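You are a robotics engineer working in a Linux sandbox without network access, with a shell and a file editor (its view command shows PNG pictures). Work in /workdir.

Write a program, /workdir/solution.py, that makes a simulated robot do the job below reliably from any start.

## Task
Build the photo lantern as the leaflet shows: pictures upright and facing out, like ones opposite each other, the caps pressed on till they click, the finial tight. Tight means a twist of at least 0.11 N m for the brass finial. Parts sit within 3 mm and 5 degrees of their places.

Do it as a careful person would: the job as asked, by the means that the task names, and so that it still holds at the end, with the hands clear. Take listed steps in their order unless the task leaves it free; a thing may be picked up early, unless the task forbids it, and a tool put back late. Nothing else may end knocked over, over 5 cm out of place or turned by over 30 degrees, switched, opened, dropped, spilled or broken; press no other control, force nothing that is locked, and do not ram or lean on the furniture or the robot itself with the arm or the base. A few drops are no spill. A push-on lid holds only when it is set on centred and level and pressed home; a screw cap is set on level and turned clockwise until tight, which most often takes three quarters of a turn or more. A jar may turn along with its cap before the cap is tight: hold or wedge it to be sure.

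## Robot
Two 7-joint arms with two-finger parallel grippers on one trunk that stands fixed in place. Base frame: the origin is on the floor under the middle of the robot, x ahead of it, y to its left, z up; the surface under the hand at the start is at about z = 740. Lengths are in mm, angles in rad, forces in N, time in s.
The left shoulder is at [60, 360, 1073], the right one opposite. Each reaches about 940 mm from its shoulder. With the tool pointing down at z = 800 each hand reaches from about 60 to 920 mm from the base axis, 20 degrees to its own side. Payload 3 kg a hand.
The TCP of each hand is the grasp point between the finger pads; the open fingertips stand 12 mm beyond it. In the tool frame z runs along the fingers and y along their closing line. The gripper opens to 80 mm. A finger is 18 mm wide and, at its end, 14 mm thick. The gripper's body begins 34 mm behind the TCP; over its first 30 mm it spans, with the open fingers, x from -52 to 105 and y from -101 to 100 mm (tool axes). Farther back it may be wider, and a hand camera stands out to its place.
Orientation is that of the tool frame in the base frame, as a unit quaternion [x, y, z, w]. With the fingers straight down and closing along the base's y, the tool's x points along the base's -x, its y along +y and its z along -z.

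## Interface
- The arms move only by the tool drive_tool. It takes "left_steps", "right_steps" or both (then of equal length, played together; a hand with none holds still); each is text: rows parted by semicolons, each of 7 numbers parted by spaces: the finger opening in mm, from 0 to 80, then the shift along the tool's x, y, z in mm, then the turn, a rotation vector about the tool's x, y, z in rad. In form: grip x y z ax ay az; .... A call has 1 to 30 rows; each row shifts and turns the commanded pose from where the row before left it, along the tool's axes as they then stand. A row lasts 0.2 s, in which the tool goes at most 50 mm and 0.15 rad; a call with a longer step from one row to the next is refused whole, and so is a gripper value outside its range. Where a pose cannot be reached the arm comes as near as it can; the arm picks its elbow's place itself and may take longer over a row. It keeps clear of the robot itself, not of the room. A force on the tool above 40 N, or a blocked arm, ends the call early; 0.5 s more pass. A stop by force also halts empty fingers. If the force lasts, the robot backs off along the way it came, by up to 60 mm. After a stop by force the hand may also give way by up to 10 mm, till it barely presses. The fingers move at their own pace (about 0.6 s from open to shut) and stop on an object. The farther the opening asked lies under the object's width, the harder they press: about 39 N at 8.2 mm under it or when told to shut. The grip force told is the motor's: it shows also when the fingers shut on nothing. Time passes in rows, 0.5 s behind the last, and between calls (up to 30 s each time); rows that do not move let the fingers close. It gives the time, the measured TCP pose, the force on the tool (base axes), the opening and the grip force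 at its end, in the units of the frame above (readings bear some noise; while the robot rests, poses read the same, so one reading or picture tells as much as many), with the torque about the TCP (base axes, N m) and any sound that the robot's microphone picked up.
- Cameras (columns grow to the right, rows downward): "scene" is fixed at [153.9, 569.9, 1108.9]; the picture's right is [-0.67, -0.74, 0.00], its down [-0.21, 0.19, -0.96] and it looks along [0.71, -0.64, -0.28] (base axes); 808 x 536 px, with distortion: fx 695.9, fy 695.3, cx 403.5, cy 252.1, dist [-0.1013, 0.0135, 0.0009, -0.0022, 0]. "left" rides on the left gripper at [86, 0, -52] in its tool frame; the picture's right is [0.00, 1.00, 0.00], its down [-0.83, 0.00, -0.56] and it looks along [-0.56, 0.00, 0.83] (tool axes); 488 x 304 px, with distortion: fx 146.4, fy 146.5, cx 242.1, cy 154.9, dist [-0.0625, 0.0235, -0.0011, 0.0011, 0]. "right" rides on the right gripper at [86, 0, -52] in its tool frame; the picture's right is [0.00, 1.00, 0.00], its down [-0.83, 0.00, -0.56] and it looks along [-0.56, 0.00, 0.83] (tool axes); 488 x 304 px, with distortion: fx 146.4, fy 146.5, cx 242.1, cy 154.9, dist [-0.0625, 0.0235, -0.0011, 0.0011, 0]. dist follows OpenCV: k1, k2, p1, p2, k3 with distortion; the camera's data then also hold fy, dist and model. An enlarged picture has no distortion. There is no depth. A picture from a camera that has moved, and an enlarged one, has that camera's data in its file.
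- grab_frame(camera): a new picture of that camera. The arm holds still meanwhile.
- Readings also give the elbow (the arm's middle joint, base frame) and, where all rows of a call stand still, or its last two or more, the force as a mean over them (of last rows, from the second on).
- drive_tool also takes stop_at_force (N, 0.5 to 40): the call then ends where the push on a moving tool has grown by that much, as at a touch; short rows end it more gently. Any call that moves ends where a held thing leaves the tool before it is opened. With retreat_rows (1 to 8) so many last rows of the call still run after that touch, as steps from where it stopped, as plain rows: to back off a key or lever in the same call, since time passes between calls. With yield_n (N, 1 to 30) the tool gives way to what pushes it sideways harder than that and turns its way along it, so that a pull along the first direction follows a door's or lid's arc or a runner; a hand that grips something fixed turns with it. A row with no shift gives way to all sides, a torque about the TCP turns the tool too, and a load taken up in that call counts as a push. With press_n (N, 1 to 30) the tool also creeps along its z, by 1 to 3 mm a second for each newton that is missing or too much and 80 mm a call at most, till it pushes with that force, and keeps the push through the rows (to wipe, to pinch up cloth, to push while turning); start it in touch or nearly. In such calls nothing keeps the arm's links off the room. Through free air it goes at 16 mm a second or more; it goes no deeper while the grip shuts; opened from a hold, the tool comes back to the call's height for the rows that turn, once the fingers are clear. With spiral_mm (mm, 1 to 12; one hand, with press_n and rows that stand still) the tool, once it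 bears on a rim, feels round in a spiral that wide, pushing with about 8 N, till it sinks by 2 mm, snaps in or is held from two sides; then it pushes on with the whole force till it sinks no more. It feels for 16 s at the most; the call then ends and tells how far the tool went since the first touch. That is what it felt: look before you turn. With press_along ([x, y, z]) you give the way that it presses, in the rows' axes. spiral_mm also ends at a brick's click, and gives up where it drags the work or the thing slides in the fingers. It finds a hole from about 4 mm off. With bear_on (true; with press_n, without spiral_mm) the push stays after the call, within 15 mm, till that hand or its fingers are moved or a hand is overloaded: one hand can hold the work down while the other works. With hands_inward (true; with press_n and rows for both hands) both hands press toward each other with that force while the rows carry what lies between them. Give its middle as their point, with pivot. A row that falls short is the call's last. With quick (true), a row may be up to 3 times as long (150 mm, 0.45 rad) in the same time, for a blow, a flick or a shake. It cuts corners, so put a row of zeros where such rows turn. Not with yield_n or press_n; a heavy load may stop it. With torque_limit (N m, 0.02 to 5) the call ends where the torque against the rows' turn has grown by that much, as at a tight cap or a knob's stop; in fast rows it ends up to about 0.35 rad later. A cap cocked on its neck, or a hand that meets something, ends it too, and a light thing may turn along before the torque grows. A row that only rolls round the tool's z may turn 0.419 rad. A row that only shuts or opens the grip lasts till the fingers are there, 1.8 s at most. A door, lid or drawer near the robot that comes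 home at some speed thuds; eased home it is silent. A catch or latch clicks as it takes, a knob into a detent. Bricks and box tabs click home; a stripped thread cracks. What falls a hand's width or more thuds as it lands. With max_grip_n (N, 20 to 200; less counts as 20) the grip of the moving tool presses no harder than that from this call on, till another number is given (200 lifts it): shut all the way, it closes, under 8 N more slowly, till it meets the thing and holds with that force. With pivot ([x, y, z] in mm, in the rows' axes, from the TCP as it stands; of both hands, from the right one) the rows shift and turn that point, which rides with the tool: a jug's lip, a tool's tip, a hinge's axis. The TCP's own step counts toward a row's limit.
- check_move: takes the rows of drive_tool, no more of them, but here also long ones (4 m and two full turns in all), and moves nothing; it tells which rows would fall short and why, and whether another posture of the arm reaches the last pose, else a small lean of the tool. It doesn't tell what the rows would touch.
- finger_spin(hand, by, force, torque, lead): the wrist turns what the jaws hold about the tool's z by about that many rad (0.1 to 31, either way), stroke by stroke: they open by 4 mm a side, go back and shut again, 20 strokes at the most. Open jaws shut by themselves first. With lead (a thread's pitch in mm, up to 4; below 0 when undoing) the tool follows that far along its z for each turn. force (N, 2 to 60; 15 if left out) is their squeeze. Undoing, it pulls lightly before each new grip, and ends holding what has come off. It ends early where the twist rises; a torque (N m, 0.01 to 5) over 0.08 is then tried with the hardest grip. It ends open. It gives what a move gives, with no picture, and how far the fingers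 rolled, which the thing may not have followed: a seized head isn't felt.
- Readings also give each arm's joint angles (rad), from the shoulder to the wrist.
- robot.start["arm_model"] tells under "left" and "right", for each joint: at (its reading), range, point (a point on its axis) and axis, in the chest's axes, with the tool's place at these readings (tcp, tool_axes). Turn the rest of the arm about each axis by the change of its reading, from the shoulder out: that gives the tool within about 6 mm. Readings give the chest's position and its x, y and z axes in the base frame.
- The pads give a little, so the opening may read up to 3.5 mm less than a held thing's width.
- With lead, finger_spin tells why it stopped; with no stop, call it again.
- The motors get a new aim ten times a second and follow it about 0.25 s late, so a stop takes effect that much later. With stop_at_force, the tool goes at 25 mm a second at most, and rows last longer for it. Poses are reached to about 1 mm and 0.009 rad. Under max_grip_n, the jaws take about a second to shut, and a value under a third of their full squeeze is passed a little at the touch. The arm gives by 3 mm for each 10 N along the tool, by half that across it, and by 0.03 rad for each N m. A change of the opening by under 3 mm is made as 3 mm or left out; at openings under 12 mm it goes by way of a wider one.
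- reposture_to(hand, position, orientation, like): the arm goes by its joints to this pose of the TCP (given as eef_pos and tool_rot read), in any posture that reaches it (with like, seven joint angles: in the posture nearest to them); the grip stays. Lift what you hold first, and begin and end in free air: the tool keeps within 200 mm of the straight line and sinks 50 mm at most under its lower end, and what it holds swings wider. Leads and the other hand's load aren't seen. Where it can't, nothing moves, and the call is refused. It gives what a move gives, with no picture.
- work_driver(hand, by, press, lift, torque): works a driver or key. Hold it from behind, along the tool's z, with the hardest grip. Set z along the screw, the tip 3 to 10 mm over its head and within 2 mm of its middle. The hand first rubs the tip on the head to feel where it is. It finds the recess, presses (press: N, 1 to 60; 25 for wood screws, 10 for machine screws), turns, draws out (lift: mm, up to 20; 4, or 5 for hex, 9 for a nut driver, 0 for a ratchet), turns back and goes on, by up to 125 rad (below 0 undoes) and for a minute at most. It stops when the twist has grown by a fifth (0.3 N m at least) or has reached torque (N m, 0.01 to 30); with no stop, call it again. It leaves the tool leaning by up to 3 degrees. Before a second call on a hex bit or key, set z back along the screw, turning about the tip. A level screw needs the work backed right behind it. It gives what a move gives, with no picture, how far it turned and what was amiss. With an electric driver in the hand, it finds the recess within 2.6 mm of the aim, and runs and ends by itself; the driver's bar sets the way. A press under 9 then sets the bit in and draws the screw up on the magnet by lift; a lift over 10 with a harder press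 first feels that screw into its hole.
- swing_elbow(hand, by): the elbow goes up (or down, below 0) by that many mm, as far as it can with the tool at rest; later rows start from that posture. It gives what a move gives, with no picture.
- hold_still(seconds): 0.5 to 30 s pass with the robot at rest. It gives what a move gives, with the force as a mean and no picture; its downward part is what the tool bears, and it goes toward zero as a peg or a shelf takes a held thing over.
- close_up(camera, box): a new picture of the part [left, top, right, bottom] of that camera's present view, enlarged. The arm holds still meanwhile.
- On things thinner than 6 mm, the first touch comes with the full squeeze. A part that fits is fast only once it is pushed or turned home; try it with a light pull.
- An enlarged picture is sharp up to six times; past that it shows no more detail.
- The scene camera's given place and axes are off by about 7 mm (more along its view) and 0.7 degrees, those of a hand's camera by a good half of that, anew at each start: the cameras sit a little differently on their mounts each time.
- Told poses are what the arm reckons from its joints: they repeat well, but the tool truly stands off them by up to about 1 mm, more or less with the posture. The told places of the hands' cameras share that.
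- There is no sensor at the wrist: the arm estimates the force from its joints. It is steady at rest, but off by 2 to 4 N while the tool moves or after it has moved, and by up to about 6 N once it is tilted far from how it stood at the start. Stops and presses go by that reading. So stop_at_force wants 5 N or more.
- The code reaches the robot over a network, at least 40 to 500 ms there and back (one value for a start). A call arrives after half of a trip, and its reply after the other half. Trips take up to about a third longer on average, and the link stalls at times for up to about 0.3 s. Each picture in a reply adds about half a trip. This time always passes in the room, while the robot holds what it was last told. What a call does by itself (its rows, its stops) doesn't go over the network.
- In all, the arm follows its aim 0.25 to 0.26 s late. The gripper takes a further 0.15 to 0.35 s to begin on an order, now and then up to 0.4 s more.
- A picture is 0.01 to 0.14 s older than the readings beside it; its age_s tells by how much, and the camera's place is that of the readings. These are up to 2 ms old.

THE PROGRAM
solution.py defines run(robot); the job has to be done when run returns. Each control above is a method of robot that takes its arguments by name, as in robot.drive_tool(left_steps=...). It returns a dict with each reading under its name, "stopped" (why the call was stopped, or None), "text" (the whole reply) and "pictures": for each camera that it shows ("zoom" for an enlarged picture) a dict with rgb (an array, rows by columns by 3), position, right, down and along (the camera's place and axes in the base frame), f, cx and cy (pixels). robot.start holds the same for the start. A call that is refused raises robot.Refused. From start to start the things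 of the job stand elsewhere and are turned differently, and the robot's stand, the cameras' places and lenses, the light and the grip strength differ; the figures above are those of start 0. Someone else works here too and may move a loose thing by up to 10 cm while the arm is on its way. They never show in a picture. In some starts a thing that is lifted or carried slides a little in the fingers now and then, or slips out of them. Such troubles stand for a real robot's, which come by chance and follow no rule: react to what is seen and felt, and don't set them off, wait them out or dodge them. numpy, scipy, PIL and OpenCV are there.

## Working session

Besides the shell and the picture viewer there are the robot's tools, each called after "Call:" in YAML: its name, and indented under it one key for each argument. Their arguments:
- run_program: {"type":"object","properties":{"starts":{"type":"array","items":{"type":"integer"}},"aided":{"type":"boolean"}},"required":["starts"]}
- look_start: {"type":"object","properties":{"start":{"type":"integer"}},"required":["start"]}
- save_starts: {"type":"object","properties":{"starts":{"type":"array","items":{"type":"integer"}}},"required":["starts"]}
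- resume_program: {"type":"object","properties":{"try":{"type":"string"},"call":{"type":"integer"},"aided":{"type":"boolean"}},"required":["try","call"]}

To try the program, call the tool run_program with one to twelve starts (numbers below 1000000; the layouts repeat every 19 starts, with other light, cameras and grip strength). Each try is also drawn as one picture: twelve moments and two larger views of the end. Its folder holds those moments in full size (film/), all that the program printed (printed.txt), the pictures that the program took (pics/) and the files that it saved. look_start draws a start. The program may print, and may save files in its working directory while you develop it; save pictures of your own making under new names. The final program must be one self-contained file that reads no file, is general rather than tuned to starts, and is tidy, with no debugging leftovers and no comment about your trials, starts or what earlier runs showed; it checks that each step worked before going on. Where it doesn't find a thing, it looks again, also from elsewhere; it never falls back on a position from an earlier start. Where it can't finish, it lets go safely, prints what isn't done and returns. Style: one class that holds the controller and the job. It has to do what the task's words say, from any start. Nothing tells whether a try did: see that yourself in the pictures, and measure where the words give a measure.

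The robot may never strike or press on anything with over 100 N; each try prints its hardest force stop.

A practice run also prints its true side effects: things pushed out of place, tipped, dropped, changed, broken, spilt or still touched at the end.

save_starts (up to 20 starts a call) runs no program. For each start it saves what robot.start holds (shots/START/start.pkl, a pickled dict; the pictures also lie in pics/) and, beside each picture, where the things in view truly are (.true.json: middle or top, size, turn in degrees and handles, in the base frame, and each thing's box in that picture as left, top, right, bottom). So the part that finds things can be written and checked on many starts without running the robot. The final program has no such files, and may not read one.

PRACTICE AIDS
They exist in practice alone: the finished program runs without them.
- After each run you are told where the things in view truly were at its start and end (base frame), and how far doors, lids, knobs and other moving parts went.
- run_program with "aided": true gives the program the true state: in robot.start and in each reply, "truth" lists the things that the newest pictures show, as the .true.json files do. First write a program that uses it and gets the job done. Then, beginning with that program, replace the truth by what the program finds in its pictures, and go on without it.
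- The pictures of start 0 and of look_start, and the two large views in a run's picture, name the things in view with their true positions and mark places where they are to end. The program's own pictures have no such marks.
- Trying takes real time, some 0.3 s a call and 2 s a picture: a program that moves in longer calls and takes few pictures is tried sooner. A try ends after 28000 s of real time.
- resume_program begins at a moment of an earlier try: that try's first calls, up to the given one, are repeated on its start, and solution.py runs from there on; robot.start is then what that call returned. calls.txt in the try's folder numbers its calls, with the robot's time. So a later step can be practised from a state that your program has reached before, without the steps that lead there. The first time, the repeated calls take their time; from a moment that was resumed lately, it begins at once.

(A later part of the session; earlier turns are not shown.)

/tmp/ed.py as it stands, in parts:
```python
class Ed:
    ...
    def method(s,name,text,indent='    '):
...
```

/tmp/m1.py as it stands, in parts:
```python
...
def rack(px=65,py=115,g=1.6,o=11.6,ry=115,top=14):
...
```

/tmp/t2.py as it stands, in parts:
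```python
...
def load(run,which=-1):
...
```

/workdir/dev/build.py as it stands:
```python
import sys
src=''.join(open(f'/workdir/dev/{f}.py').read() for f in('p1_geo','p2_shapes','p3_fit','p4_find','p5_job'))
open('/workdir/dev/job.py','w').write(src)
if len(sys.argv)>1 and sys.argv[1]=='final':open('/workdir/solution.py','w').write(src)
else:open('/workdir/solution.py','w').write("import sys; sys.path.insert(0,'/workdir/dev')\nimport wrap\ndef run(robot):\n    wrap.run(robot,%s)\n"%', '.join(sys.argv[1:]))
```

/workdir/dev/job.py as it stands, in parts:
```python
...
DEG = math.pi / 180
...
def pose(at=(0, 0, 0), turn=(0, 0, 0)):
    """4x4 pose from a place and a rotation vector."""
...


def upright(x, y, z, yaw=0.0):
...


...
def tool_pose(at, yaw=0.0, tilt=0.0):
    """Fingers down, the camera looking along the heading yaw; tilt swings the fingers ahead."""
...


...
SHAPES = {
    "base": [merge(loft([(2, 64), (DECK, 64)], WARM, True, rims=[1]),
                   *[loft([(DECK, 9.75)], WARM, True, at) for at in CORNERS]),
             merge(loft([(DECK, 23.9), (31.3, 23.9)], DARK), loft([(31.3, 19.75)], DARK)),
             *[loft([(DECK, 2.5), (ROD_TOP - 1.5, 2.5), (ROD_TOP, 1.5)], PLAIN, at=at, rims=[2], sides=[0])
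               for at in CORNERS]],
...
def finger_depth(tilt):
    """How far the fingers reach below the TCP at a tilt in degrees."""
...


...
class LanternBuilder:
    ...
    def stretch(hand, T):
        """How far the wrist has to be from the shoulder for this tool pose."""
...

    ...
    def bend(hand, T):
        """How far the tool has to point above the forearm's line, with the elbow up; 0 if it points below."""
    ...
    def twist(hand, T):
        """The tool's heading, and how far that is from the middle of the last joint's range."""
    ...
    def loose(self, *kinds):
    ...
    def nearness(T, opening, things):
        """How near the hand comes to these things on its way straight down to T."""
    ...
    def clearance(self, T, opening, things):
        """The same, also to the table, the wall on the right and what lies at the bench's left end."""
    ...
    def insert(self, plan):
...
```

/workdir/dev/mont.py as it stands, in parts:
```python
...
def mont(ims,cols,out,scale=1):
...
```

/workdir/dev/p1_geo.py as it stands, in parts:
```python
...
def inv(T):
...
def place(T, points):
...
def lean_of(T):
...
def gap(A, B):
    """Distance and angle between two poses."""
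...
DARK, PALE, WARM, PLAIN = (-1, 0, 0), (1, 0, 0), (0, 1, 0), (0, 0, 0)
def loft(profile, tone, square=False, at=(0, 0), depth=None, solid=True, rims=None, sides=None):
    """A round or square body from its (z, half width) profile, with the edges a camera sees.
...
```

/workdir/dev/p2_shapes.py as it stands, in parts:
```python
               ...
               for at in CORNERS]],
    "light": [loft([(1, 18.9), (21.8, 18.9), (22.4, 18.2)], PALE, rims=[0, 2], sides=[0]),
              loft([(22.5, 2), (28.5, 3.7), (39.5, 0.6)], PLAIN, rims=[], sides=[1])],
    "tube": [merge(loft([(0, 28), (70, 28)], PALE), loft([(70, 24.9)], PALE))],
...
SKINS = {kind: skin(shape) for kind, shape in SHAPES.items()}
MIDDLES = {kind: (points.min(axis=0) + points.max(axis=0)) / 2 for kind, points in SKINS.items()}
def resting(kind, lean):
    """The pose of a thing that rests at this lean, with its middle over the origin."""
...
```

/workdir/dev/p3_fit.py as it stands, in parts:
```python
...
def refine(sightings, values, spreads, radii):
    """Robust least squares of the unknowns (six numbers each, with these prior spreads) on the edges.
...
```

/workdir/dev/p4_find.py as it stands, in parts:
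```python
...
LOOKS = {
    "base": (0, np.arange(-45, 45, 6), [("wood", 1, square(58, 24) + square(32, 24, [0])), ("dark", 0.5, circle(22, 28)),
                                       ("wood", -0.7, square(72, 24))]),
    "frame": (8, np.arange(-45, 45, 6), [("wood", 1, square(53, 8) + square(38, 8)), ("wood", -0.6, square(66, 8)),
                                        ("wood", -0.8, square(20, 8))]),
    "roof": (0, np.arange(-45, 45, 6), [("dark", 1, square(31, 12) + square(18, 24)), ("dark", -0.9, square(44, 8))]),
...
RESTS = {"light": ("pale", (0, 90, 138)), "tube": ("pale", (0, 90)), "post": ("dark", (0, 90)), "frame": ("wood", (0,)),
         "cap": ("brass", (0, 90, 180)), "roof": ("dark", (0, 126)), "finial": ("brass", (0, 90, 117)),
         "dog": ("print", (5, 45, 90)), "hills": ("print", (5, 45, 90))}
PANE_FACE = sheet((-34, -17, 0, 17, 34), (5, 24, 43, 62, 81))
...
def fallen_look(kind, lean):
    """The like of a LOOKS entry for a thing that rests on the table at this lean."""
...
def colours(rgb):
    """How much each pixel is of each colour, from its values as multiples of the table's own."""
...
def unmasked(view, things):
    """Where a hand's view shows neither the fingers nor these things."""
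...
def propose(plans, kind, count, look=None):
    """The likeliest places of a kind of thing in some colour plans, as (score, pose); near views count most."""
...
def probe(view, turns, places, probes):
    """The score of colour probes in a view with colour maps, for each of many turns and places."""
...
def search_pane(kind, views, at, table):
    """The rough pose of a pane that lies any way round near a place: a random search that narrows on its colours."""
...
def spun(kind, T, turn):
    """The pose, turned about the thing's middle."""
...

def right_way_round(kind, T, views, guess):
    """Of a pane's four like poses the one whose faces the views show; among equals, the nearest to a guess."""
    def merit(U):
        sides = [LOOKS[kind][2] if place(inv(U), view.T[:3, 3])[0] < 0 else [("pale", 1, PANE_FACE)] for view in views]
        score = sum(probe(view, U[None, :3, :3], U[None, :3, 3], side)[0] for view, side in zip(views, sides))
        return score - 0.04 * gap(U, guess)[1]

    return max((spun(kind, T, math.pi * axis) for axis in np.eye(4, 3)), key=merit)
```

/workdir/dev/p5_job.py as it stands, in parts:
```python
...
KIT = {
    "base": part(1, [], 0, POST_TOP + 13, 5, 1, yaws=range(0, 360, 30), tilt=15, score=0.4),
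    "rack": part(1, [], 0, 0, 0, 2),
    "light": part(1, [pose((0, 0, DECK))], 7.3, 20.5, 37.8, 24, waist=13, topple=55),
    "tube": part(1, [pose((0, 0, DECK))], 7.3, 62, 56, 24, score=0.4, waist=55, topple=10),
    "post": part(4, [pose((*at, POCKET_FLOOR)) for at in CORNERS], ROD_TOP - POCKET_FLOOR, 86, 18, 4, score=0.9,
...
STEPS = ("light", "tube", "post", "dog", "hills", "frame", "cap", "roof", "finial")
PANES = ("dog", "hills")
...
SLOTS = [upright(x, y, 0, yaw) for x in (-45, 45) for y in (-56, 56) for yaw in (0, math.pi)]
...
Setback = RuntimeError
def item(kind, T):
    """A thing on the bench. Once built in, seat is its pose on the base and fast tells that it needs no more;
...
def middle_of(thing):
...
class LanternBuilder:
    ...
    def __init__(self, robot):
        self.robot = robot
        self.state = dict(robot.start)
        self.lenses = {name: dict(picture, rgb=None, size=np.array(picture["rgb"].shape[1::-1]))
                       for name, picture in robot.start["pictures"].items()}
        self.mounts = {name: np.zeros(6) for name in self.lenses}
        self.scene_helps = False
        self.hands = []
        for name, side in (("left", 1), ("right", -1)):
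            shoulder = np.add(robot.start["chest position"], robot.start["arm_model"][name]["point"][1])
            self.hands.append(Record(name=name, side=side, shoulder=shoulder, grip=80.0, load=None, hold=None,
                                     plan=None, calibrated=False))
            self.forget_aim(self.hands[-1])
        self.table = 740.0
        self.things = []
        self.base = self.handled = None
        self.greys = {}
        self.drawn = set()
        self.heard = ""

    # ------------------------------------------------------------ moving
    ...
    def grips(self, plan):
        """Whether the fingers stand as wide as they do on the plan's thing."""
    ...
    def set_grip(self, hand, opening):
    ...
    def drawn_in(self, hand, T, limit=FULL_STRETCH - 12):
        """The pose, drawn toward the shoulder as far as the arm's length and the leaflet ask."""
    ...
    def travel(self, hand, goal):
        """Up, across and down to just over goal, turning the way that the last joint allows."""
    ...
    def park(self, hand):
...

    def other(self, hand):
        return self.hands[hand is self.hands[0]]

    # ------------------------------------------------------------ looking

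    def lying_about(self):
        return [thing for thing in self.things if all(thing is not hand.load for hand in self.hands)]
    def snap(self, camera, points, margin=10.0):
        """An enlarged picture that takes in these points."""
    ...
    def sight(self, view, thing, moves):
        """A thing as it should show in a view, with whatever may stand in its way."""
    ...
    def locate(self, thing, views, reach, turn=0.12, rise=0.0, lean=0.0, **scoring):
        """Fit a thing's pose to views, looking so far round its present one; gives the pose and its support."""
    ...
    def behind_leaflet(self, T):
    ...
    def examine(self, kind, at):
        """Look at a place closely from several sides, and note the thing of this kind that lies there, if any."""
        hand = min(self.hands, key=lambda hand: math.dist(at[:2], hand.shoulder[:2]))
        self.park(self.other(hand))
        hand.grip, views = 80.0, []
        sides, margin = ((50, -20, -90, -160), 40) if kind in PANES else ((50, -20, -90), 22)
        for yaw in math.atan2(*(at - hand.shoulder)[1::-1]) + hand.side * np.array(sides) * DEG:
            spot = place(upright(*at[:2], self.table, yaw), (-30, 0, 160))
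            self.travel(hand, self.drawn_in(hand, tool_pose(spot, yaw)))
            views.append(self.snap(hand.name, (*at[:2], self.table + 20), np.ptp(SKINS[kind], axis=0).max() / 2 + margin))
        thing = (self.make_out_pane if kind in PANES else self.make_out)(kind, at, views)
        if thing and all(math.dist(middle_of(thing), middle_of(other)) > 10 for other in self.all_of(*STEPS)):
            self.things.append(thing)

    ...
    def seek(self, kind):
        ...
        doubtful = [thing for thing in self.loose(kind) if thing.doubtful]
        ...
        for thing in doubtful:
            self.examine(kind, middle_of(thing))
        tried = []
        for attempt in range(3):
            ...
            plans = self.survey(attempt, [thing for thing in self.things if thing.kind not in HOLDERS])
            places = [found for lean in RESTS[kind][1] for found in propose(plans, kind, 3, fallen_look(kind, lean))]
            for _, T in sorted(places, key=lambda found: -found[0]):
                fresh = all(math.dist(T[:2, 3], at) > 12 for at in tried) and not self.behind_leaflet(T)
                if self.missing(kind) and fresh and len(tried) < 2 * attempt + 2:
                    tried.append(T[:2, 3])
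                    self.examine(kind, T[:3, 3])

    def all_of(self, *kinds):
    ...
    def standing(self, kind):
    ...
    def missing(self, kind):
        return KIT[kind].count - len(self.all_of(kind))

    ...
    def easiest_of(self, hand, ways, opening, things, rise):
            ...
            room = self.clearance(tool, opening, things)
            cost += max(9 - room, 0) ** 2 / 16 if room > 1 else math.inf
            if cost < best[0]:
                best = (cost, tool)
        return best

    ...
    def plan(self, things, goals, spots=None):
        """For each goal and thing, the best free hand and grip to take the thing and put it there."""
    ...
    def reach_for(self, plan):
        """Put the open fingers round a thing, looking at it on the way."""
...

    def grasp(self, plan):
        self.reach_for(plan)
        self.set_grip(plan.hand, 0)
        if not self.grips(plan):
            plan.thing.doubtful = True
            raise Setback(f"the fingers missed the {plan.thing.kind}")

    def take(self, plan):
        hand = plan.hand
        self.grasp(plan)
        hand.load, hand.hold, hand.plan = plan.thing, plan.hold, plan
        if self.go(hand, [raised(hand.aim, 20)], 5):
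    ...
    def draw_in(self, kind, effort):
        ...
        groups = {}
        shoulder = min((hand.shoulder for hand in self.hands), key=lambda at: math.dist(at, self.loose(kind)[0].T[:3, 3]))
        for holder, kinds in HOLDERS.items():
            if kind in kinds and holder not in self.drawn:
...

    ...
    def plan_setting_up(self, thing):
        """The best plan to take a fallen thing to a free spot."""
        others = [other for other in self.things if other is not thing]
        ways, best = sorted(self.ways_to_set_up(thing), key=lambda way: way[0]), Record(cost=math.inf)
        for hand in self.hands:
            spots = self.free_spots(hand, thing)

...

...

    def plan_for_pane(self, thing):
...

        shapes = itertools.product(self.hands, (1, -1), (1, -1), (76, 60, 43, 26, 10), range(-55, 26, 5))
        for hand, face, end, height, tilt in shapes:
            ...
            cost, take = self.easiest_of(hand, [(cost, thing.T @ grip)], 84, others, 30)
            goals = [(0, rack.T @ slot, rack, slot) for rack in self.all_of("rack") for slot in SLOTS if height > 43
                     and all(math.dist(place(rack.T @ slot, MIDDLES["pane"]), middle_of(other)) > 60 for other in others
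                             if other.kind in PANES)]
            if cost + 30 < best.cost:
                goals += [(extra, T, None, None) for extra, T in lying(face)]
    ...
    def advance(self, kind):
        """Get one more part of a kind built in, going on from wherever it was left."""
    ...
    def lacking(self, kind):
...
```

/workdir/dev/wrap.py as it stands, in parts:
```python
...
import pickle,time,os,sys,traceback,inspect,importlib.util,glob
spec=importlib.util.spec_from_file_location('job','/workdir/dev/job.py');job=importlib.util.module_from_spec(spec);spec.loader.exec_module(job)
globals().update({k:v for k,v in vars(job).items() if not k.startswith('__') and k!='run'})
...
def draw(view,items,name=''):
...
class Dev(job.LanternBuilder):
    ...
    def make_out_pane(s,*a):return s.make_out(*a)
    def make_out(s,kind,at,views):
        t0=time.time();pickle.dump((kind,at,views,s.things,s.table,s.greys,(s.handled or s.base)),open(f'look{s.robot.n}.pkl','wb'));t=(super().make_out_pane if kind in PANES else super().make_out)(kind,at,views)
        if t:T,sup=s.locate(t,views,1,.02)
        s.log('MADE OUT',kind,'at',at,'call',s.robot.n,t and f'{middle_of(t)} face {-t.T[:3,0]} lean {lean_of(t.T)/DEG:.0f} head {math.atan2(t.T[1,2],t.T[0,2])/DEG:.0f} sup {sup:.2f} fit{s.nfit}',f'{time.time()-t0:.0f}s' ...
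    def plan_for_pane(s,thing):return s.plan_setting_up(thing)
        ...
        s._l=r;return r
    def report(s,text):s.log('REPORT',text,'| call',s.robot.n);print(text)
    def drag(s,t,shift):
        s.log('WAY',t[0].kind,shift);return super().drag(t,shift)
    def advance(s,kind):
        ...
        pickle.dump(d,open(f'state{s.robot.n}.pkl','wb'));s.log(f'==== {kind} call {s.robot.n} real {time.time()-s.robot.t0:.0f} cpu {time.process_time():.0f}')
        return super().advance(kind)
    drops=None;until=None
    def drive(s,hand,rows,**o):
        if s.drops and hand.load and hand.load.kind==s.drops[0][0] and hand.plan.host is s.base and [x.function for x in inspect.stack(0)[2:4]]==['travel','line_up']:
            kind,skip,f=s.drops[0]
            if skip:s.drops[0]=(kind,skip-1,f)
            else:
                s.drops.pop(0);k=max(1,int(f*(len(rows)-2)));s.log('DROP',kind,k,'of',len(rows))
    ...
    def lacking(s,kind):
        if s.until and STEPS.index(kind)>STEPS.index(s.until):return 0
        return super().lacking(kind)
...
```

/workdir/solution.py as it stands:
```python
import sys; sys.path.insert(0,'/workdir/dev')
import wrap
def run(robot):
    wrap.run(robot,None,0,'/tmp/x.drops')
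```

```bash
cd /workdir; ls runs | head -12; ls runs/001* runs/002* | head -40; cat > /tmp/t6.py <<'E'
import sys;sys.path.insert(0,'/workdir/dev')
from wrap import *
class L:
    n=0
    def log(s,*a):print('   ',*a,flush=True)
b=Dev.__new__(Dev);vars(b).update(pickle.load(open('/workdir/runs/032_start101/setup1038.pkl','rb')));b.robot=L()
thing=[t for t in b.loose('dog')][0]
print(thing.T.round(2))
def edge_grip(face, end, height, tilt):
    on_face = pose((1.2 * face, 0, height), (0, face * math.pi / 2, 0)) @ upright(0, 0, 0, (face * end > 0) * math.pi)
    return on_face @ tool_pose((0, 0, finger_depth(tilt)), 0, tilt * DEG)
h=b.hands[0]
for end in(1,-1):
  for height in (43,10):
    for tilt in range(-50,26,15):
        T=thing.T@edge_grip(1,end,height,tilt)
        print(end,height,tilt,T[:3,3].round(),T[:3,2].round(2),f'str {b.stretch(h,T):.0f} tw {b.twist(h,T)[1]/DEG:.0f} bend {b.bend(h,T)/DEG:.0f}',{o.kind:round(b.nearness(T,84,[o])) for o in b.things if o is not thing and b.nearness(T,84,[o])<5},round(b.clearance(T,84,[])))
E
python3 /tmp/t6.py
```

```text
002_start0
003_start0
004_start0
005_start0
006_start0
007_start1
007_start29
007_start3
007_start5
007_start53
007_start7
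008_start0
runs/002_start0:
calls.txt
film
film.png
pics
printed.txt
solution.py
[[  0.05   0.17   0.98 801.48]
 [ -0.3   -0.94   0.18 104.49]
 [  0.95  -0.3    0.   752.82]
 [  0.     0.     0.     1.  ]]
1 43 -50 [845. 108. 768.] [-0.79  0.06 -0.62] str 934 tw 73 bend 0 {'leaflet': -45, 'rack': 5} -2
1 43 -35 [845. 107. 768.] [-0.61  0.14 -0.78] str 888 tw 73 bend 0 {'leaflet': -12, 'rack': 4} -2
1 43 -20 [845. 108. 767.] [-0.38  0.22 -0.9 ] str 839 tw 73 bend 0 {'base': 3, 'post': -4} -2
1 43 -5 [844. 108. 766.] [-0.14  0.28 -0.95] str 789 tw 73 bend 0 {'base': -13, 'post': -15} -2
1 43 10 [844. 108. 766.] [ 0.12  0.33 -0.94] str 744 tw 73 bend 0 {'base': -12, 'tube': 1, 'post': -15} -2
1 43 25 [845. 108. 768.] [ 0.37  0.35 -0.86] str 706 tw 73 bend 0 {'base': -11, 'tube': -1, 'post': -9, 'rack': 5} -2
1 10 -50 [812. 102. 768.] [-0.79  0.06 -0.62] str 905 tw 74 bend 0 {'leaflet': -25} -2
1 10 -35 [812. 102. 768.] [-0.61  0.14 -0.78] str 859 tw 74 bend 0 {'base': -4, 'post': 3} -2
1 10 -20 [812. 102. 767.] [-0.38  0.22 -0.9 ] str 810 tw 74 bend 0 {'base': -10, 'tube': 4, 'post': -14} -2
1 10 -5 [812. 102. 766.] [-0.14  0.28 -0.95] str 762 tw 74 bend 0 {'base': -4, 'tube': -8, 'post': -6} -2
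1 10 10 [812. 102. 766.] [ 0.12  0.33 -0.94] str 717 tw 74 bend 0 {'base': -8, 'tube': -11, 'post': -6} -2
1 10 25 [812. 102. 768.] [ 0.37  0.35 -0.86] str 680 tw 74 bend 0 {'base': -13, 'tube': -7, 'post': -19, 'hills': 1} -2
-1 43 -50 [845. 108. 768.] [ 0.72  0.33 -0.61] str 668 tw -107 bend 36 {'base': -31, 'tube': -29, 'post': -29, 'rack': 5, 'hills': -7, 'dog': 4} -2
-1 43 -35 [845. 107. 768.] [ 0.52  0.35 -0.78] str 687 tw -107 bend 0 {'base': -31, 'tube': 4, 'post': -21, 'rack': 5} -2
-1 43 -20 [845. 108. 767.] [ 0.29  0.34 -0.89] str 718 tw -107 bend 0 {'base': 0, 'post': -2} -2
-1 43 -5 [844. 108. 766.] [ 0.04  0.31 -0.95] str 759 tw -107 bend 0 {} -2
-1 43 10 [844. 108. 766.] [-0.22  0.26 -0.94] str 806 tw -107 bend 0 {'leaflet': 4} -2
-1 43 25 [845. 108. 768.] [-0.46  0.2  -0.87] str 855 tw -107 bend 0 {'leaflet': -7, 'rack': 5} -2
-1 10 -50 [812. 102. 768.] [ 0.72  0.33 -0.61] str 642 tw -106 bend 37 {'base': -22, 'tube': -29, 'light': -13, 'post': -22, 'hills': -12, 'dog': -17} -2
-1 10 -35 [812. 102. 768.] [ 0.52  0.35 -0.78] str 661 tw -106 bend 0 {'base': -22, 'tube': -14, 'post': -22, 'hills': -9} -2
-1 10 -20 [812. 102. 767.] [ 0.29  0.34 -0.89] str 691 tw -106 bend 0 {'base': -14, 'tube': 4, 'post': -14} -2
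-1 10 -5 [812. 102. 766.] [ 0.04  0.31 -0.95] str 731 tw -106 bend 0 {'base': -5, 'post': -13} -2
-1 10 10 [812. 102. 766.] [-0.22  0.26 -0.94] str 778 tw -106 bend 0 {'post': 4} -2
-1 10 25 [812. 102. 768.] [-0.46  0.2  -0.87] str 827 tw -106 bend 0 {} -2ls: cannot access 'runs/001*': No such file or directory
```

```bash
cd /workdir/dev && cp p?_*.py bak/ && cat > /tmp/e1.py <<'E'
import sys;sys.path.insert(0,'/tmp')
from ed import Ed
with Ed('p2_shapes.py') as e:
    e('''loft([(1, 18.9), (21.8, 18.9), (22.4, 18.2)], PALE, rims=[0, 2], sides=[0]),
''','''loft([(1, 18.9), (22.1, 18.75)], PALE, rims=[1]), loft([(1, 18.9)], PLAIN),
''')
with Ed('p1_geo.py') as e:
    e.method('strokes','',indent='')
with Ed('p4_find.py') as e:
    e.method('right_way_round','''
def tell_pane(guess, T, views):
    """Of both kinds and a pane's four like poses, what the views show; among equals, the nearest to a guess."""
    def merit(option):
        kind, U = option
        sides = [LOOKS[kind][2] if place(inv(U), view.T[:3, 3])[0] < 0 else [("pale", 1, PANE_FACE)] for view in views]
        score = sum(probe(view, U[None, :3, :3], U[None, :3, 3], side)[0] for view, side in zip(views, sides))
        return score - 0.04 * gap(U, guess.T)[1] + 0.2 * (kind == guess.kind)

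    return max(((kind, spun(kind, T, math.pi * axis)) for kind in ("dog", "hills") for axis in np.eye(4, 3)), key=merit)
''',indent='')
with Ed('p5_job.py') as e:
    e.method('examine','''
    def examine(self, guess):
        """Look closely from several sides at where a thing is guessed to be, and note what lies there, if anything."""
        kind, at = guess.kind, middle_of(guess)
        hand = min(self.hands, key=lambda hand: math.dist(at[:2], hand.shoulder[:2]))
        self.park(self.other(hand))
        hand.grip, views = 80.0, []
        sides, margin = ((50, -20, -90, -160), 40) if kind in PANES else ((50, -20, -90), 22)
        for yaw in math.atan2(*(at - hand.shoulder)[1::-1]) + hand.side * np.array(sides) * DEG:
            spot = place(upright(*at[:2], self.table, yaw), (-30, 0, 160))
            self.travel(hand, self.drawn_in(hand, tool_pose(spot, yaw)))
            views.append(self.snap(hand.name, (*at[:2], self.table + 20), np.ptp(SKINS[kind], axis=0).max() / 2 + margin))
        thing = (self.make_out_pane if kind in PANES else self.make_out)(guess, views)
        if thing and all(math.dist(middle_of(thing), middle_of(other)) > 10 for other in self.all_of(*STEPS)):
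            self.things.append(thing)
''')
    e.method('make_out_pane','''
    def make_out_pane(self, guess, views):
        """Try the guess and the rack's slots; else it may lie any way: search for it by colour. None if none fits."""
        kind, at = guess.kind, middle_of(guess)
        for view in views:
            free = unmasked(view, self.all_of("leaflet", "light", "tube", *PANES))
            maps = colours(view.rgb / self.greys[view.camera])
            view.maps = {name: cv2.GaussianBlur(share * free, (0, 0), 2) for name, share in maps.items()}
        slots = [rack.T @ slot for rack, slot in self.free_slots(guess) if math.dist((rack.T @ slot)[:2, 3], at[:2]) < 50]
        rough, best = search_pane(kind, views, at, self.table), (None, 0.55)
        for T in [guess.T, *slots[::2], rough, spun(kind, rough, (math.pi / 2, 0, 0))]:
            for reach in (10, 3) if best[1] < 0.75 else ():
                T, support = self.locate(item(kind, T), views, reach, 0.12, min(reach, 6), lean=0.1, unseen=50)
                best = max(best, (T, support), key=lambda found: found[1])
        return None if best[0] is None else item(*tell_pane(item(kind, (self.handled or guess).T), best[0], views))

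    def free_slots(self, thing):
        """The rack's slots that no other pane takes up, as (rack, slot)."""
        others = [middle_of(other) for other in self.all_of(*PANES) if other is not thing]
        return [(rack, slot) for rack in self.all_of("rack") for slot in SLOTS
                if all(math.dist(place(rack.T @ slot, MIDDLES["pane"]), at) > 60 for at in others)]
''')
    e.method('make_out','''
    def make_out(self, guess, views):
        """Try the guess, the ways that a thing rests on the table or a holder, then propped up; None if none fits."""
        def fit(T, reach, rise):
            return self.locate(item(kind, T), views, reach, 0.2, rise, lean=0.1, unseen=50)

        kind, at = guess.kind, middle_of(guess)
        best = max((None, 0.52), fit(fit(guess.T, 10, 2)[0], 3, 3), key=lambda found: found[1])
        for enough, floors, leans in ((0.8, (0, 12), RESTS[kind][1]), (0.66, (0,), (12, 25, 45, 65, 78))):
            fits = [fit(upright(*at[:2], self.table + floor, yaw * DEG) @ resting(kind, lean), 16, 2)
                    for floor, lean in itertools.product(floors, leans) if best[1] < enough
                    for yaw in range(0, 360 if lean % 180 else 90 if KIT[kind].folds <= 4 else 1, 22)]
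            for rough in sorted(fits, key=lambda found: -found[1])[:4]:
                closer = fit(rough[0], 8, 8)
                best = max(best, fit(closer[0], 3, 3), closer, rough, key=lambda found: found[1])
        return None if best[0] is None else item(kind, best[0])
''')
    e('''            self.examine(kind, middle_of(thing))
''','''            self.examine(thing)
''')
    e('''            places = [found for lean in RESTS[kind][1] for found in propose(plans, kind, 3, fallen_look(kind, lean))]
''','''            places = [(score, T @ resting(kind, lean)) for lean in RESTS[kind][1]
                      for score, T in propose(plans, kind, 3, fallen_look(kind, lean))]
''')
    e('''                fresh = all(math.dist(T[:2, 3], at) > 12 for at in tried) and not self.behind_leaflet(T)
                if self.missing(kind) and fresh and len(tried) < 2 * attempt + 2:
                    tried.append(T[:2, 3])
                    self.examine(kind, T[:3, 3])
''','''                guess = item(kind, T)
                fresh = all(math.dist(middle_of(guess)[:2], at) > 16 for at in tried) and not self.behind_leaflet(T)
                if self.missing(kind) and fresh and len(tried) < 2 * attempt + 2:
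                    tried.append(middle_of(guess)[:2])
                    self.examine(guess)
''')
    e('return KIT[kind].count - len(self.all_of(kind))','return max(KIT[kind].count - len(self.all_of(kind)), 0)')
    e('''            goals = [(0, rack.T @ slot, rack, slot) for rack in self.all_of("rack") for slot in SLOTS if height > 43
                     and all(math.dist(place(rack.T @ slot, MIDDLES["pane"]), middle_of(other)) > 60 for other in others
                             if other.kind in PANES)]
''','''            goals = [(0, rack.T @ slot, rack, slot) for rack, slot in slots if height > 43]
''')
    e('''        others = [other for other in self.things if other is not thing]
        best = Record(cost=math.inf)

        def edge''','''        others = [other for other in self.things if other is not thing]
        best, slots = Record(cost=math.inf), self.free_slots(thing)

        def edge''')
    e('range(-55, 26, 5)','range(-50, 26, 5)')
    e('''        self.drawn = set()
''','''        self.drawn = set()
        self.failed = []
''')
    e('''            cost += max(9 - room, 0) ** 2 / 16 if room > 1 else math.inf
''','''            cost += max(9 - room, 0) ** 2 / 16 if room > 1 else math.inf
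            cost += 8 * sum((np.abs(tool - T) < (0.13, 0.13, 0.13, 8)).all() for T in self.failed)
''')
    e.method('grasp','''
    def grasp(self, plan):
        """Close the fingers on a thing; a grip that fails is shunned in later plans."""
        self.failed.append(plan.thing.T @ plan.take)
        self.reach_for(plan)
        self.set_grip(plan.hand, 0)
        if not self.grips(plan):
            plan.thing.doubtful = True
            raise Setback(f"the fingers missed the {plan.thing.kind}")
        self.failed.pop()
''')
    e('''        shoulder = min((hand.shoulder for hand in self.hands), key=lambda at: math.dist(at, self.loose(kind)[0].T[:3, 3]))
''','''        shoulder = self.nearest_hand(middle_of(self.standing(kind)[0])).shoulder
''')
    e('''        hand = min(self.hands, key=lambda hand: math.dist(at[:2], hand.shoulder[:2]))
''','''        hand = self.nearest_hand(at)
''')
    e('''    def other(self, hand):
        return self.hands[hand is self.hands[0]]
''','''    def other(self, hand):
        return self.hands[hand is self.hands[0]]

    def nearest_hand(self, at):
        return min(self.hands, key=lambda hand: math.dist(at, hand.shoulder))
''')
with Ed('wrap.py') as e:
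    e('''    def make_out(s,kind,at,views):
        t0=time.time();pickle.dump((kind,at,views,s.things,s.table,s.greys,(s.handled or s.base)),open(f'look{s.robot.n}.pkl','wb'));t=(super().make_out_pane if kind in PANES else super().make_out)(kind,at,views)''','''    def make_out(s,g,views):
        kind,at=g.kind,middle_of(g);t0=time.time();pickle.dump((g,at,views,s.things,s.table,s.greys,s.handled),open(f'look{s.robot.n}.pkl','wb'));t=(super().make_out_pane if kind in PANES else super().make_out)(g,views)''')
    e("t and f'{middle_of(t)} face","t and f'{t.kind} {middle_of(t)} face")
    e('''    def report(s,text):s.log('REPORT',text,'| call',s.robot.n);print(text)
''','''    nset=0;skip=()
    def report(s,text):
        s.log('REPORT',text,'| call',s.robot.n);s.nset+=1
        if s.drops is None or 'Setback' not in text:print(text)
        if s.drops is not None and s.nset>=4 and 'Setback' in text:
            k=next(kind for kind in STEPS if s.lacking(kind));s.skip=(*s.skip,k);s.nset=0;s.log('GIVEUP',k);print('gave up',k)
''')
    e('''        return super().advance(kind)
''','''        super().advance(kind);s.nset=0
''')
    e('''        if s.until and STEPS''','''        if kind in s.skip:return 0
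        if s.until and STEPS''')
    e('''        if s.drops and hand.load and hand.load.kind==''','''        while s.drops and s.drops[0][0] in s.skip:s.drops.pop(0)
        if s.drops and hand.load and hand.load.kind==''')
    e('''            if skip:s.drops[0]=(kind,skip-1,f)
''','''            if len(rows)<5:pass
            elif skip:s.drops[0]=(kind,skip-1,f)
''')
E
python3 /tmp/e1.py && cat > lk.py <<'E'
import sys;sys.path.insert(0,'/workdir/dev')
from wrap import *
from mont import mont
class B(job.LanternBuilder):
    def __init__(s):s.hands=[]
ims=[];cols=3
for a in sys.argv[1:]:
  for f in sorted(glob.glob(f'/workdir/runs/{a}.pkl')):
    g,at,views,things,table,*more=pickle.load(open(f,'rb'));b=B();b.things=things;b.table=table
    if isinstance(g,str):g=item(g,upright(*at[:2],table+8*(g in PANES)))
    kind=g.kind
    if more:b.greys,b.handled=more
    t0=time.time();t=(b.make_out_pane if kind in PANES else b.make_out)(g,views);cols=max(cols,len(views))
    print(f[14:-4],kind,at[:2].round(),t and f'{t.kind} {middle_of(t).round()} face {-t.T[:3,0]} lean {lean_of(t.T)/DEG:.0f} head {math.atan2(t.T[1,2],t.T[0,2])/DEG:.0f} sup {b.locate(t,views,1,.02)[1]:.2f}',f'{time.time()-t0:.0f}s',flush=True)
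    ims.append([draw(v,[(b.sight(v,t,[]),t.T)] if t else [],f[14:-4]) for v in views])
ims=[i for r in ims for i in r+[r[0]*0]*(cols-len(r))]
mont(ims,cols if len(ims)<21 else 2*cols,'/tmp/a.png',.6 if len(ims)<21 else .4)
E
python3 build.py && python3 /tmp/undef.py | grep -v unused; python3 lk.py 032_start104/look140 032_start104/look164 032_start101/look343 032_start101/look476 032_start101/look502 '032_start15/look*' '032_start106/look*' '032_start119/look*'
```

```text
no attr set()
long [503, 514, 521, 544, 872, 897, 961, 1142, 1154, 1245, 1336, 1458, 1633, 1642, 1706, 1947]
032_start104/look140 light [699. 130.] None 23s
032_start104/look164 light [700. 130.] None 22s
032_start101/look343 dog [839. 205.] dog [837. 205. 792.] face [-1.   -0.02  0.05] lean 3 head 4 sup 0.85 2s
032_start101/look476 dog [839. 205.] dog [837. 205. 792.] face [-1.   -0.02  0.06] lean 3 head 5 sup 0.84 2s
032_start101/look502 dog [860. 112.] dog [844. 113. 753.] face [-0.05  0.3  -0.95] lean 90 head 10 sup 0.83 2s
032_start15/look382 dog [785. 262.] dog [770. 258. 806.] face [-0.98  0.22  0.01] lean 1 head -3 sup 0.88 1s
032_start15/look547 hills [766.  98.] hills [747.  93. 765.] face [ 0.01 -0.02 -1.  ] lean 90 head -128 sup 0.96 2s
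032_start15/look620 hills [621. 160.] hills [621. 160. 742.] face [ 0.01  0.01 -1.  ] lean 91 head -135 sup 0.88 2s
032_start15/look700 hills [864. 252.] hills [864. 252. 792.] face [ 0.99 -0.11  0.  ] lean 0 head 104 sup 0.96 1s
032_start106/look445 hills [752. 106.] hills [745.  94. 777.] face [-0.24  0.56  0.79] lean 61 head -111 sup 0.85 2s
032_start106/look515 hills [660. 339.] hills [661. 340. 741.] face [0.01 0.01 1.  ] lean 89 head -120 sup 0.75 2s
032_start106/look566 hills [856. 294.] hills [856. 294. 792.] face [-1.    0.03  0.  ] lean 0 head 78 sup 0.89 1s
032_start119/look192 post [ 874. -282.] post [ 875. -282.  799.] face [-0.04 -1.   -0.  ] lean 0 head -177 sup 0.90 6s
032_start119/look489 hills [684. 174.] hills [693. 174. 754.] face [ 0.28  0.   -0.96] lean 106 head 179 sup 0.88 2s
032_start119/look559 hills [660. 340.] hills [658. 338. 742.] face [ 0.    0.01 -1.  ] lean 90 head -120 sup 0.88 2s
032_start119/look617 hills [845. 315.] hills [845. 314. 791.] face [ 0.99 -0.11  0.  ] lean 0 head 153 sup 0.95 1s
```

```bash
cd /workdir/dev && cat > /tmp/t7.py <<'E'
import sys;sys.path.insert(0,'/workdir/dev')
from wrap import *
from mont import mont
class B(job.LanternBuilder):
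    def __init__(s):s.hands=[]
    def judge(s,S,v):print([(x.count,round(x.share,2)) for x in S],v)
g,at,views,things,table,*more=pickle.load(open('/workdir/runs/032_start104/look140.pkl','rb'));b=B();b.things=things;b.table=table
print([(t.kind,t.T[:3,3].round()) for t in things if t.kind=='light'])
T=upright(*at[:2],table);ims=[]
for r,rise in((10,2),(3,3)):
    T,sup=b.locate(item('light',T),views,r,.2,rise,lean=.1,unseen=50);print(T[:3,3],lean_of(T),sup)
    t=item('light',T);ims+=[draw(v,[(b.sight(v,t,[]),t.T)]) for v in views]
mont(ims,3,'/tmp/a.png',.8)
E
python3 /tmp/t7.py
```

```text
[]
[(53, 0.57), (54, 0.39), (53, 0.62)] {'thing': array([ 1.35,  0.17,  0.41, -0.  , -0.02, -0.  ])}
[700.29 130.22 739.98] 0.020832637124366157 0.4
[(53, 0.57), (54, 0.37), (53, 0.62)] {'thing': array([ 0.  ,  0.  ,  0.02,  0.  ,  0.  , -0.  ])}
[700.29 130.23 740.  ] 0.020590147453672436 0.3952380952380952
```

View /tmp/a.png

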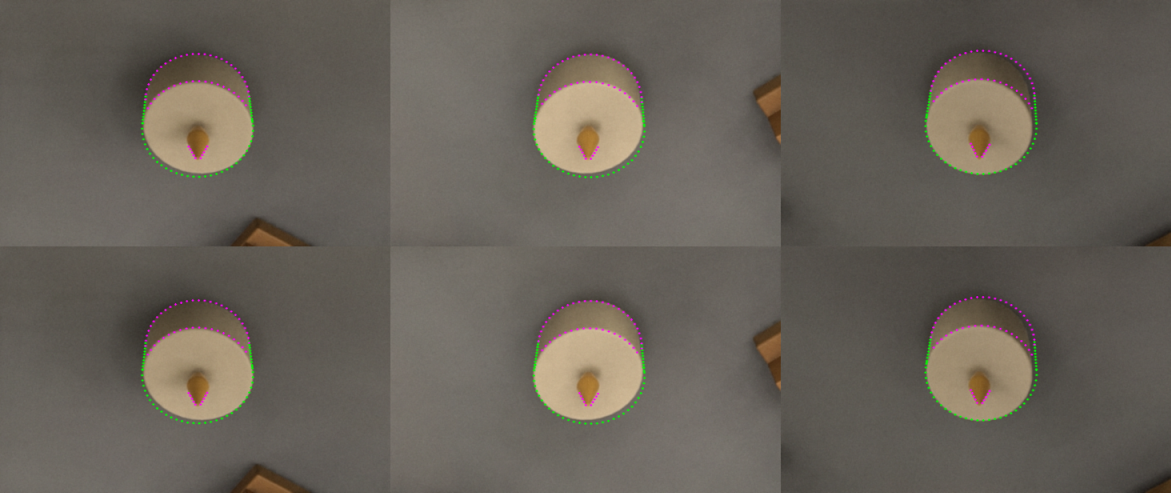

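```bash
cd /workdir/dev && cat > /tmp/t7.py <<'E'
import sys;sys.path.insert(0,'/workdir/dev')
from wrap import *
from mont import mont
class B(job.LanternBuilder):
    def __init__(s):s.hands=[]
g,at,views,things,table,*more=pickle.load(open('/workdir/runs/032_start104/look140.pkl','rb'));b=B();b.things=things;b.table=table
flame=SHAPES['light'][-1];R=[]
for rt in(17.7,18,18.3,18.6):
 for zt in(21.5,22,22.5,23):
  for rb in(18.3,18.9):
    job.SHAPES['light']=[loft([(0.5,rb),(zt,rt)],PALE,rims=[1]),loft([(0.5,rb)],PLAIN),flame]
    T=upright(699.7,130.2,table)
    T,sup=b.locate(item('light',T),views,3,.2,0,lean=0);R.append((round(sup,2),rt,zt,rb))
print(sorted(R)[::-1][:12])
_,rt,zt,rb=max(R);job.SHAPES['light']=[loft([(0.5,rb),(zt,rt)],PALE,rims=[1]),loft([(0.5,rb)],PLAIN),flame]
T,sup=b.locate(item('light',T),views,3,.2,0,lean=0);t=item('light',T);print(T[:3,3])
ims=[cv2.resize(draw(v,[(b.sight(v,t,[]),t.T)])[40:250,140:350],None,fx=2,fy=2,interpolation=cv2.INTER_CUBIC) for v in views]
mont(ims,3,'/tmp/a.png',1)
E
python3 /tmp/t7.py
```

```text
[(0.68, 18.3, 22.5, 18.9), (0.68, 18.3, 22.5, 18.3), (0.68, 18.3, 22, 18.9), (0.68, 18, 23, 18.3), (0.68, 18, 22.5, 18.9), (0.66, 18.3, 21.5, 18.9), (0.66, 18, 22.5, 18.3), (0.65, 18.6, 22, 18.9), (0.65, 18.3, 22, 18.3), (0.65, 18, 23, 18.9), (0.63, 18.3, 23, 18.9), (0.63, 18.3, 21.5, 18.3)]
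[699.49 130.13 739.36]
```

View /tmp/a.png

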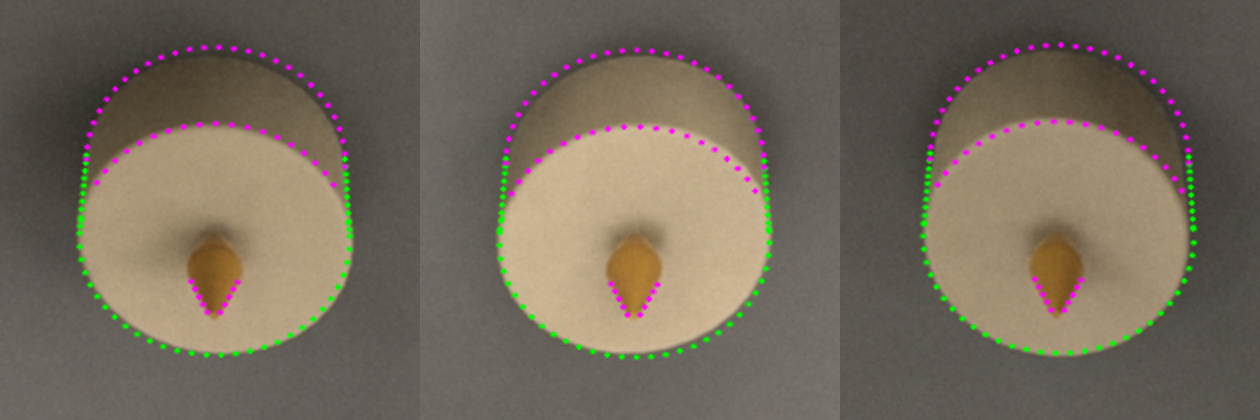

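```bash
cd /workdir/dev && cat > /tmp/e1.py <<'E'
import sys;sys.path.insert(0,'/tmp')
from ed import Ed
with Ed('p2_shapes.py') as e:
    e('''loft([(1, 18.9), (22.1, 18.75)], PALE, rims=[1]), loft([(1, 18.9)], PLAIN),''','''loft([(1.5, 18.9), (22.4, 18.4)], PALE, rims=[1]), loft([(1.5, 18.7)], PLAIN),''')
with Ed('p3_fit.py') as e:
    e('def refine(sightings, values, spreads, radii):','def refine(sightings, values, spreads, radii, slack=0.4):')
    e('what share of them the picture bears out.','what share of them lie within slack mm of an edge.')
    e('np.maximum(0.4 * scan.scale, 1.0)','np.maximum(slack * scan.scale, 1.0)')
with Ed('p5_job.py') as e:
    e('''        refine(sightings, values, {"thing": np.array(spread)}, (6, 4) * (lean > 0) + (2.5, 1.5, 1.0, 0.7))
''','''        radii, slack = ((6, 4, 2.5, 1.5, 1.2), 0.7) if lean else ((2.5, 1.5, 1.0, 0.7), 0.4)
        refine(sightings, values, {"thing": np.array(spread)}, radii, slack)
''')
E
python3 /tmp/e1.py; python3 build.py; sed -i 's/sup {b.locate(t,views,1,.02)\[1\]:.2f}/sup {b.locate(t,views,1,.02,lean=.01,unseen=50)[1]:.2f}/' lk.py; sed -i 's/s.locate(t,views,1,.02)/s.locate(t,views,1,.02,lean=.01,unseen=50)/' wrap.py; ls ../runs/02*/look*.pkl ../runs/03[01]*/look*.pkl | wc -l; python3 lk.py 032_start104/look140 032_start104/look171 '028*/look*' 2>&1 | cut -c1-150
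```

```text
36
032_start104/look140 light [699. 130.] light [699. 130. 760.] face [-0.73 -0.68  0.01] lean 1 head -2 sup 0.65 19s
032_start104/look171 light [716. 138.] light [699. 130. 760.] face [-1. -0. -0.] lean 0 head 97 sup 0.63 19s
028_start0/look136 cap [656. -58.] cap [657. -57. 748.] face [-0.02 -0.03  1.  ] lean 88 head 49 sup 0.71 4s
028_start0/look187 finial [ 693. -176.] finial [ 693. -176.  754.] face [-1.  0.  0.] lean 1 head 59 sup 0.73 8s
Traceback (most recent call last):
  File "/workdir/dev/lk.py", line 13, in <module>
    t0=time.time();t=(b.make_out_pane if kind in PANES else b.make_out)(g,views);cols=max(cols,len(views))
                     ~~~~~~~~~~~~~~~~~~~~~~~~~~~~~~~~~~~~~~~~~~~~~~~~~~^^^^^^^^^
  File "/workdir/dev/job.py", line 1175, in make_out
    best = max((None, 0.52), fit(fit(guess.T, 10, 2)[0], 3, 3), key=lambda found: found[1])
                                 ~~~^^^^^^^^^^^^^^^^
  File "/workdir/dev/job.py", line 1172, in fit
    return self.locate(item(kind, T), views, reach, 0.2, rise, lean=0.1, unseen=50)
           ~~~~~~~~~~~^^^^^^^^^^^^^^^^^^^^^^^^^^^^^^^^^^^^^^^^^^^^^^^^^^^^^^^^^^^^^
  File "/workdir/dev/job.py", line 1000, in locate
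    sightings = [self.sight(view, thing, [("thing", frame, 1)]) for view in views]
                 ~~~~~~~~~~^^^^^^^^^^^^^^^^^^^^^^^^^^^^^^^^^^^^
  File "/workdir/dev/job.py", line 978, in sight
    others = [(SHAPES[other.kind], other.T) for other in self.things if other is not thing
               ~~~~~~^^^^^^^^^^^^
KeyError: 'rail'ls: cannot access '../runs/03[01]*/look*.pkl': No such file or directory
```

```bash
cd /workdir/dev && sed -i 's/b.things=things;/b.things=[t for t in things if t.kind in SHAPES];/' lk.py && cat > /tmp/t7.py <<'E'
import sys;sys.path.insert(0,'/workdir/dev')
from wrap import *
from mont import mont
class B(job.LanternBuilder):
    def __init__(s):s.hands=[]
    def judge(s,S,v):s.S=S
g,at,views,things,table,*more=pickle.load(open('/workdir/runs/032_start104/look140.pkl','rb'));b=B();b.things=things;b.table=table
T=upright(*at[:2],table);ims=[]
for r,rise in((10,2),(3,3)):
    T,sup=b.locate(item('light',T),views,r,.2,rise,lean=.1,unseen=50);print(T[:3,3],lean_of(T),sup,[(x.count,round(x.share,2)) for x in b.S])
E
python3 /tmp/t7.py;  python3 lk.py '028*/look*' '029*/look*' 2>&1 | grep -v -E "hills|dog" | cut -c1-150
```

```text
[699.56 130.09 739.47] 0.006505743972383072 0.6262135922330098 [(52, 0.98), (52, 0.75), (52, 0.75)]
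[699.56 130.09 739.46] 0.006595323655213177 0.6262135922330098 [(52, 0.98), (52, 0.75), (52, 0.75)]
028_start0/look136 cap [656. -58.] cap [657. -57. 748.] face [-0.02 -0.03  1.  ] lean 88 head 49 sup 0.71 4s
028_start0/look187 finial [ 693. -176.] finial [ 693. -176.  754.] face [-1.  0.  0.] lean 1 head 59 sup 0.73 7s
028_start0/look225 light [622. 106.] light [623. 106. 761.] face [-1.   -0.   -0.01] lean 1 head 165 sup 0.74 8s
028_start0/look293 frame [ 721. -315.] frame [ 721. -315.  752.] face [-0.96 -0.27  0.  ] lean 0 head 80 sup 0.87 1s
028_start104/look115 light [568. 218.] light [569. 218. 760.] face [-1. -0. -0.] lean 0 head 102 sup 0.75 8s
028_start104/look167 post [ 964. -194.] post [ 966. -193.  749.] face [ 0. -0.  1.] lean 90 head -53 sup 0.78 5s
028_start104/look241 tube [641. 381.] tube [661. 404. 768.] face [0.5  0.1  0.86] lean 90 head -78 sup 0.79 5s
028_start104/look263 tube [649. 263.] tube [653. 265. 768.] face [0.06 0.05 1.  ] lean 89 head -61 sup 0.84 5s
028_start104/look282 tube [640. 279.] tube [641. 279. 775.] face [-1.  0.  0.] lean 0 head 2 sup 0.81 0s
028_start104/look324 roof [ 716. -109.] roof [ 717. -109.  766.] face [-0.64 -0.77 -0.  ] lean 0 head -68 sup 0.75 9s
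028_start15/look134 post [ 832. -268.] post [ 817. -260.  762.] face [-0.2   0.05  0.98] lean 90 head 77 sup 0.60 13s
028_start15/look141 post [ 812. -264.] post [ 817. -260.  762.] face [0. 0. 1.] lean 90 head 76 sup 0.73 6s
028_start15/look165 post [ 832. -222.] None 13s
028_start15/look172 post [868. 194.] post [894. 189. 748.] face [-0.49  0.06  0.87] lean 90 head 83 sup 0.64 13s
028_start15/look195 post [ 818. -296.] None 13s
028_start15/look202 post [ 530. -246.] None 12s
028_start15/look236 light [775. 222.] light [762. 228. 760.] face [0.02 0.04 1.  ] lean 91 head 138 sup 0.76 8s
028_start15/look288 frame [ 689. -262.] frame [ 689. -262.  753.] face [-0.93  0.37 -0.  ] lean 0 head 90 sup 0.77 4s
028_start15/look355 cap [762. -76.] cap [762. -75. 749.] face [-0.05  0.02  1.  ] lean 87 head -18 sup 0.73 4s
028_start15/look408 roof [ 706. -109.] roof [ 706. -108.  768.] face [-0.99 -0.12 -0.  ] lean 0 head 127 sup 0.76 10s
028_start5/look150 frame [ 646. -288.] frame [ 651. -284.  749.] face [-1.    0.02  0.08] lean 5 head -14 sup 0.81 1s
028_start5/look186 cap [650.  14.] cap [651.  12. 748.] face [0.01 0.01 1.  ] lean 91 head 38 sup 0.68 4s
028_start5/look208 cap [650.  13.] cap [651.  12. 748.] face [0.01 0.02 1.  ] lean 91 head 38 sup 0.69 4s
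028_start5/look241 cap [592. 140.] cap [591. 140. 748.] face [-0.06  0.03  1.  ] lean 87 head 14 sup 0.74 4s
028_start5/look248 cap [650.  14.] cap [651.  12. 747.] face [0. 0. 1.] lean 90 head 39 sup 0.67 3s
028_start5/look266 cap [639. 202.] cap [639. 202. 747.] face [-0.    0.05  1.  ] lean 87 head -61 sup 0.72 3s
028_start5/look320 roof [ 736. -156.] roof [ 736. -156.  767.] face [-0.77  0.63 -0.  ] lean 0 head 131 sup 0.73 10s
028_start5/look374 finial [638. 206.] None 15s
028_start5/look381 finial [828. 158.] None 15s
029_start1/look781 roof [ 725. -104.] roof [ 725. -104.  767.] face [-0.98  0.19  0.  ] lean 0 head 61 sup 0.71 12s
029_start101/look744 roof [694. -84.] roof [694. -84. 767.] face [-0.99 -0.11 -0.  ] lean 0 head 113 sup 0.75 12s
029_start112/look119 light [676. 136.] light [676. 136. 761.] face [-1.   -0.   -0.01] lean 0 head 154 sup 0.73 8s
029_start112/look637 cap [805. 107.] cap [805. 107. 748.] face [-1. -0. -0.] lean 0 head 111 sup 0.69 4s
029_start117/look234 post [ 834. -247.] post [ 833. -247.  798.] face [-0.98  0.21 -0.  ] lean 0 head 97 sup 0.74 5s
029_start117/look241 post [ 845. -191.] post [ 845. -192.  798.] face [-0.2  -0.98  0.  ] lean 0 head 45 sup 0.72 6s
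029_start119/look311 post [ 876. -226.] post [ 876. -226.  798.] face [-1.    0.03  0.  ] lean 0 head -15 sup 0.78 5s
```

```bash
cd /workdir/dev && cat > /tmp/e1.py <<'E'
import sys;sys.path.insert(0,'/tmp')
from ed import Ed
with Ed('p5_job.py') as e:
    e('for enough, floors, leans in ((0.8, (0, 12), RESTS[kind][1]), (0.66, (0,), (12, 25, 45, 65, 78))):','for floors, leans in (((0, 12), RESTS[kind][1]), ((0,), (12, 25, 45, 65, 78))):')
    e('if best[1] < enough\n','if best[1] < 0.68\n')
E
python3 /tmp/e1.py; cat > /tmp/x.drops <<'E'
{15:([('light',0,.5),('post',0,.3),('cap',0,.5),('roof',0,.6),('finial',0,.5)],None),
 116:([('tube',0,.7),('post',1,.6),('frame',0,.5),('cap',1,.8),('finial',0,.8)],None),
 119:([('light',0,.8),('post',2,.2),('frame',0,.85),('cap',0,.3),('roof',0,.3)],None),
 104:([('tube',0,.4),('post',0,.8),('cap',2,.6),('roof',0,.85),('finial',0,.3)],None),
 101:([('light',0,.3),('post',3,.5),('frame',0,.7),('cap',0,.9),('finial',0,.65)],None),
 106:([('tube',0,.9),('post',1,.9),('cap',1,.4),('cap',0,.7),('roof',0,.75)],None),
 0:([],None)}
E
python3 build.py "None,0,'/tmp/x.drops'"
```

```text
(no output)
```

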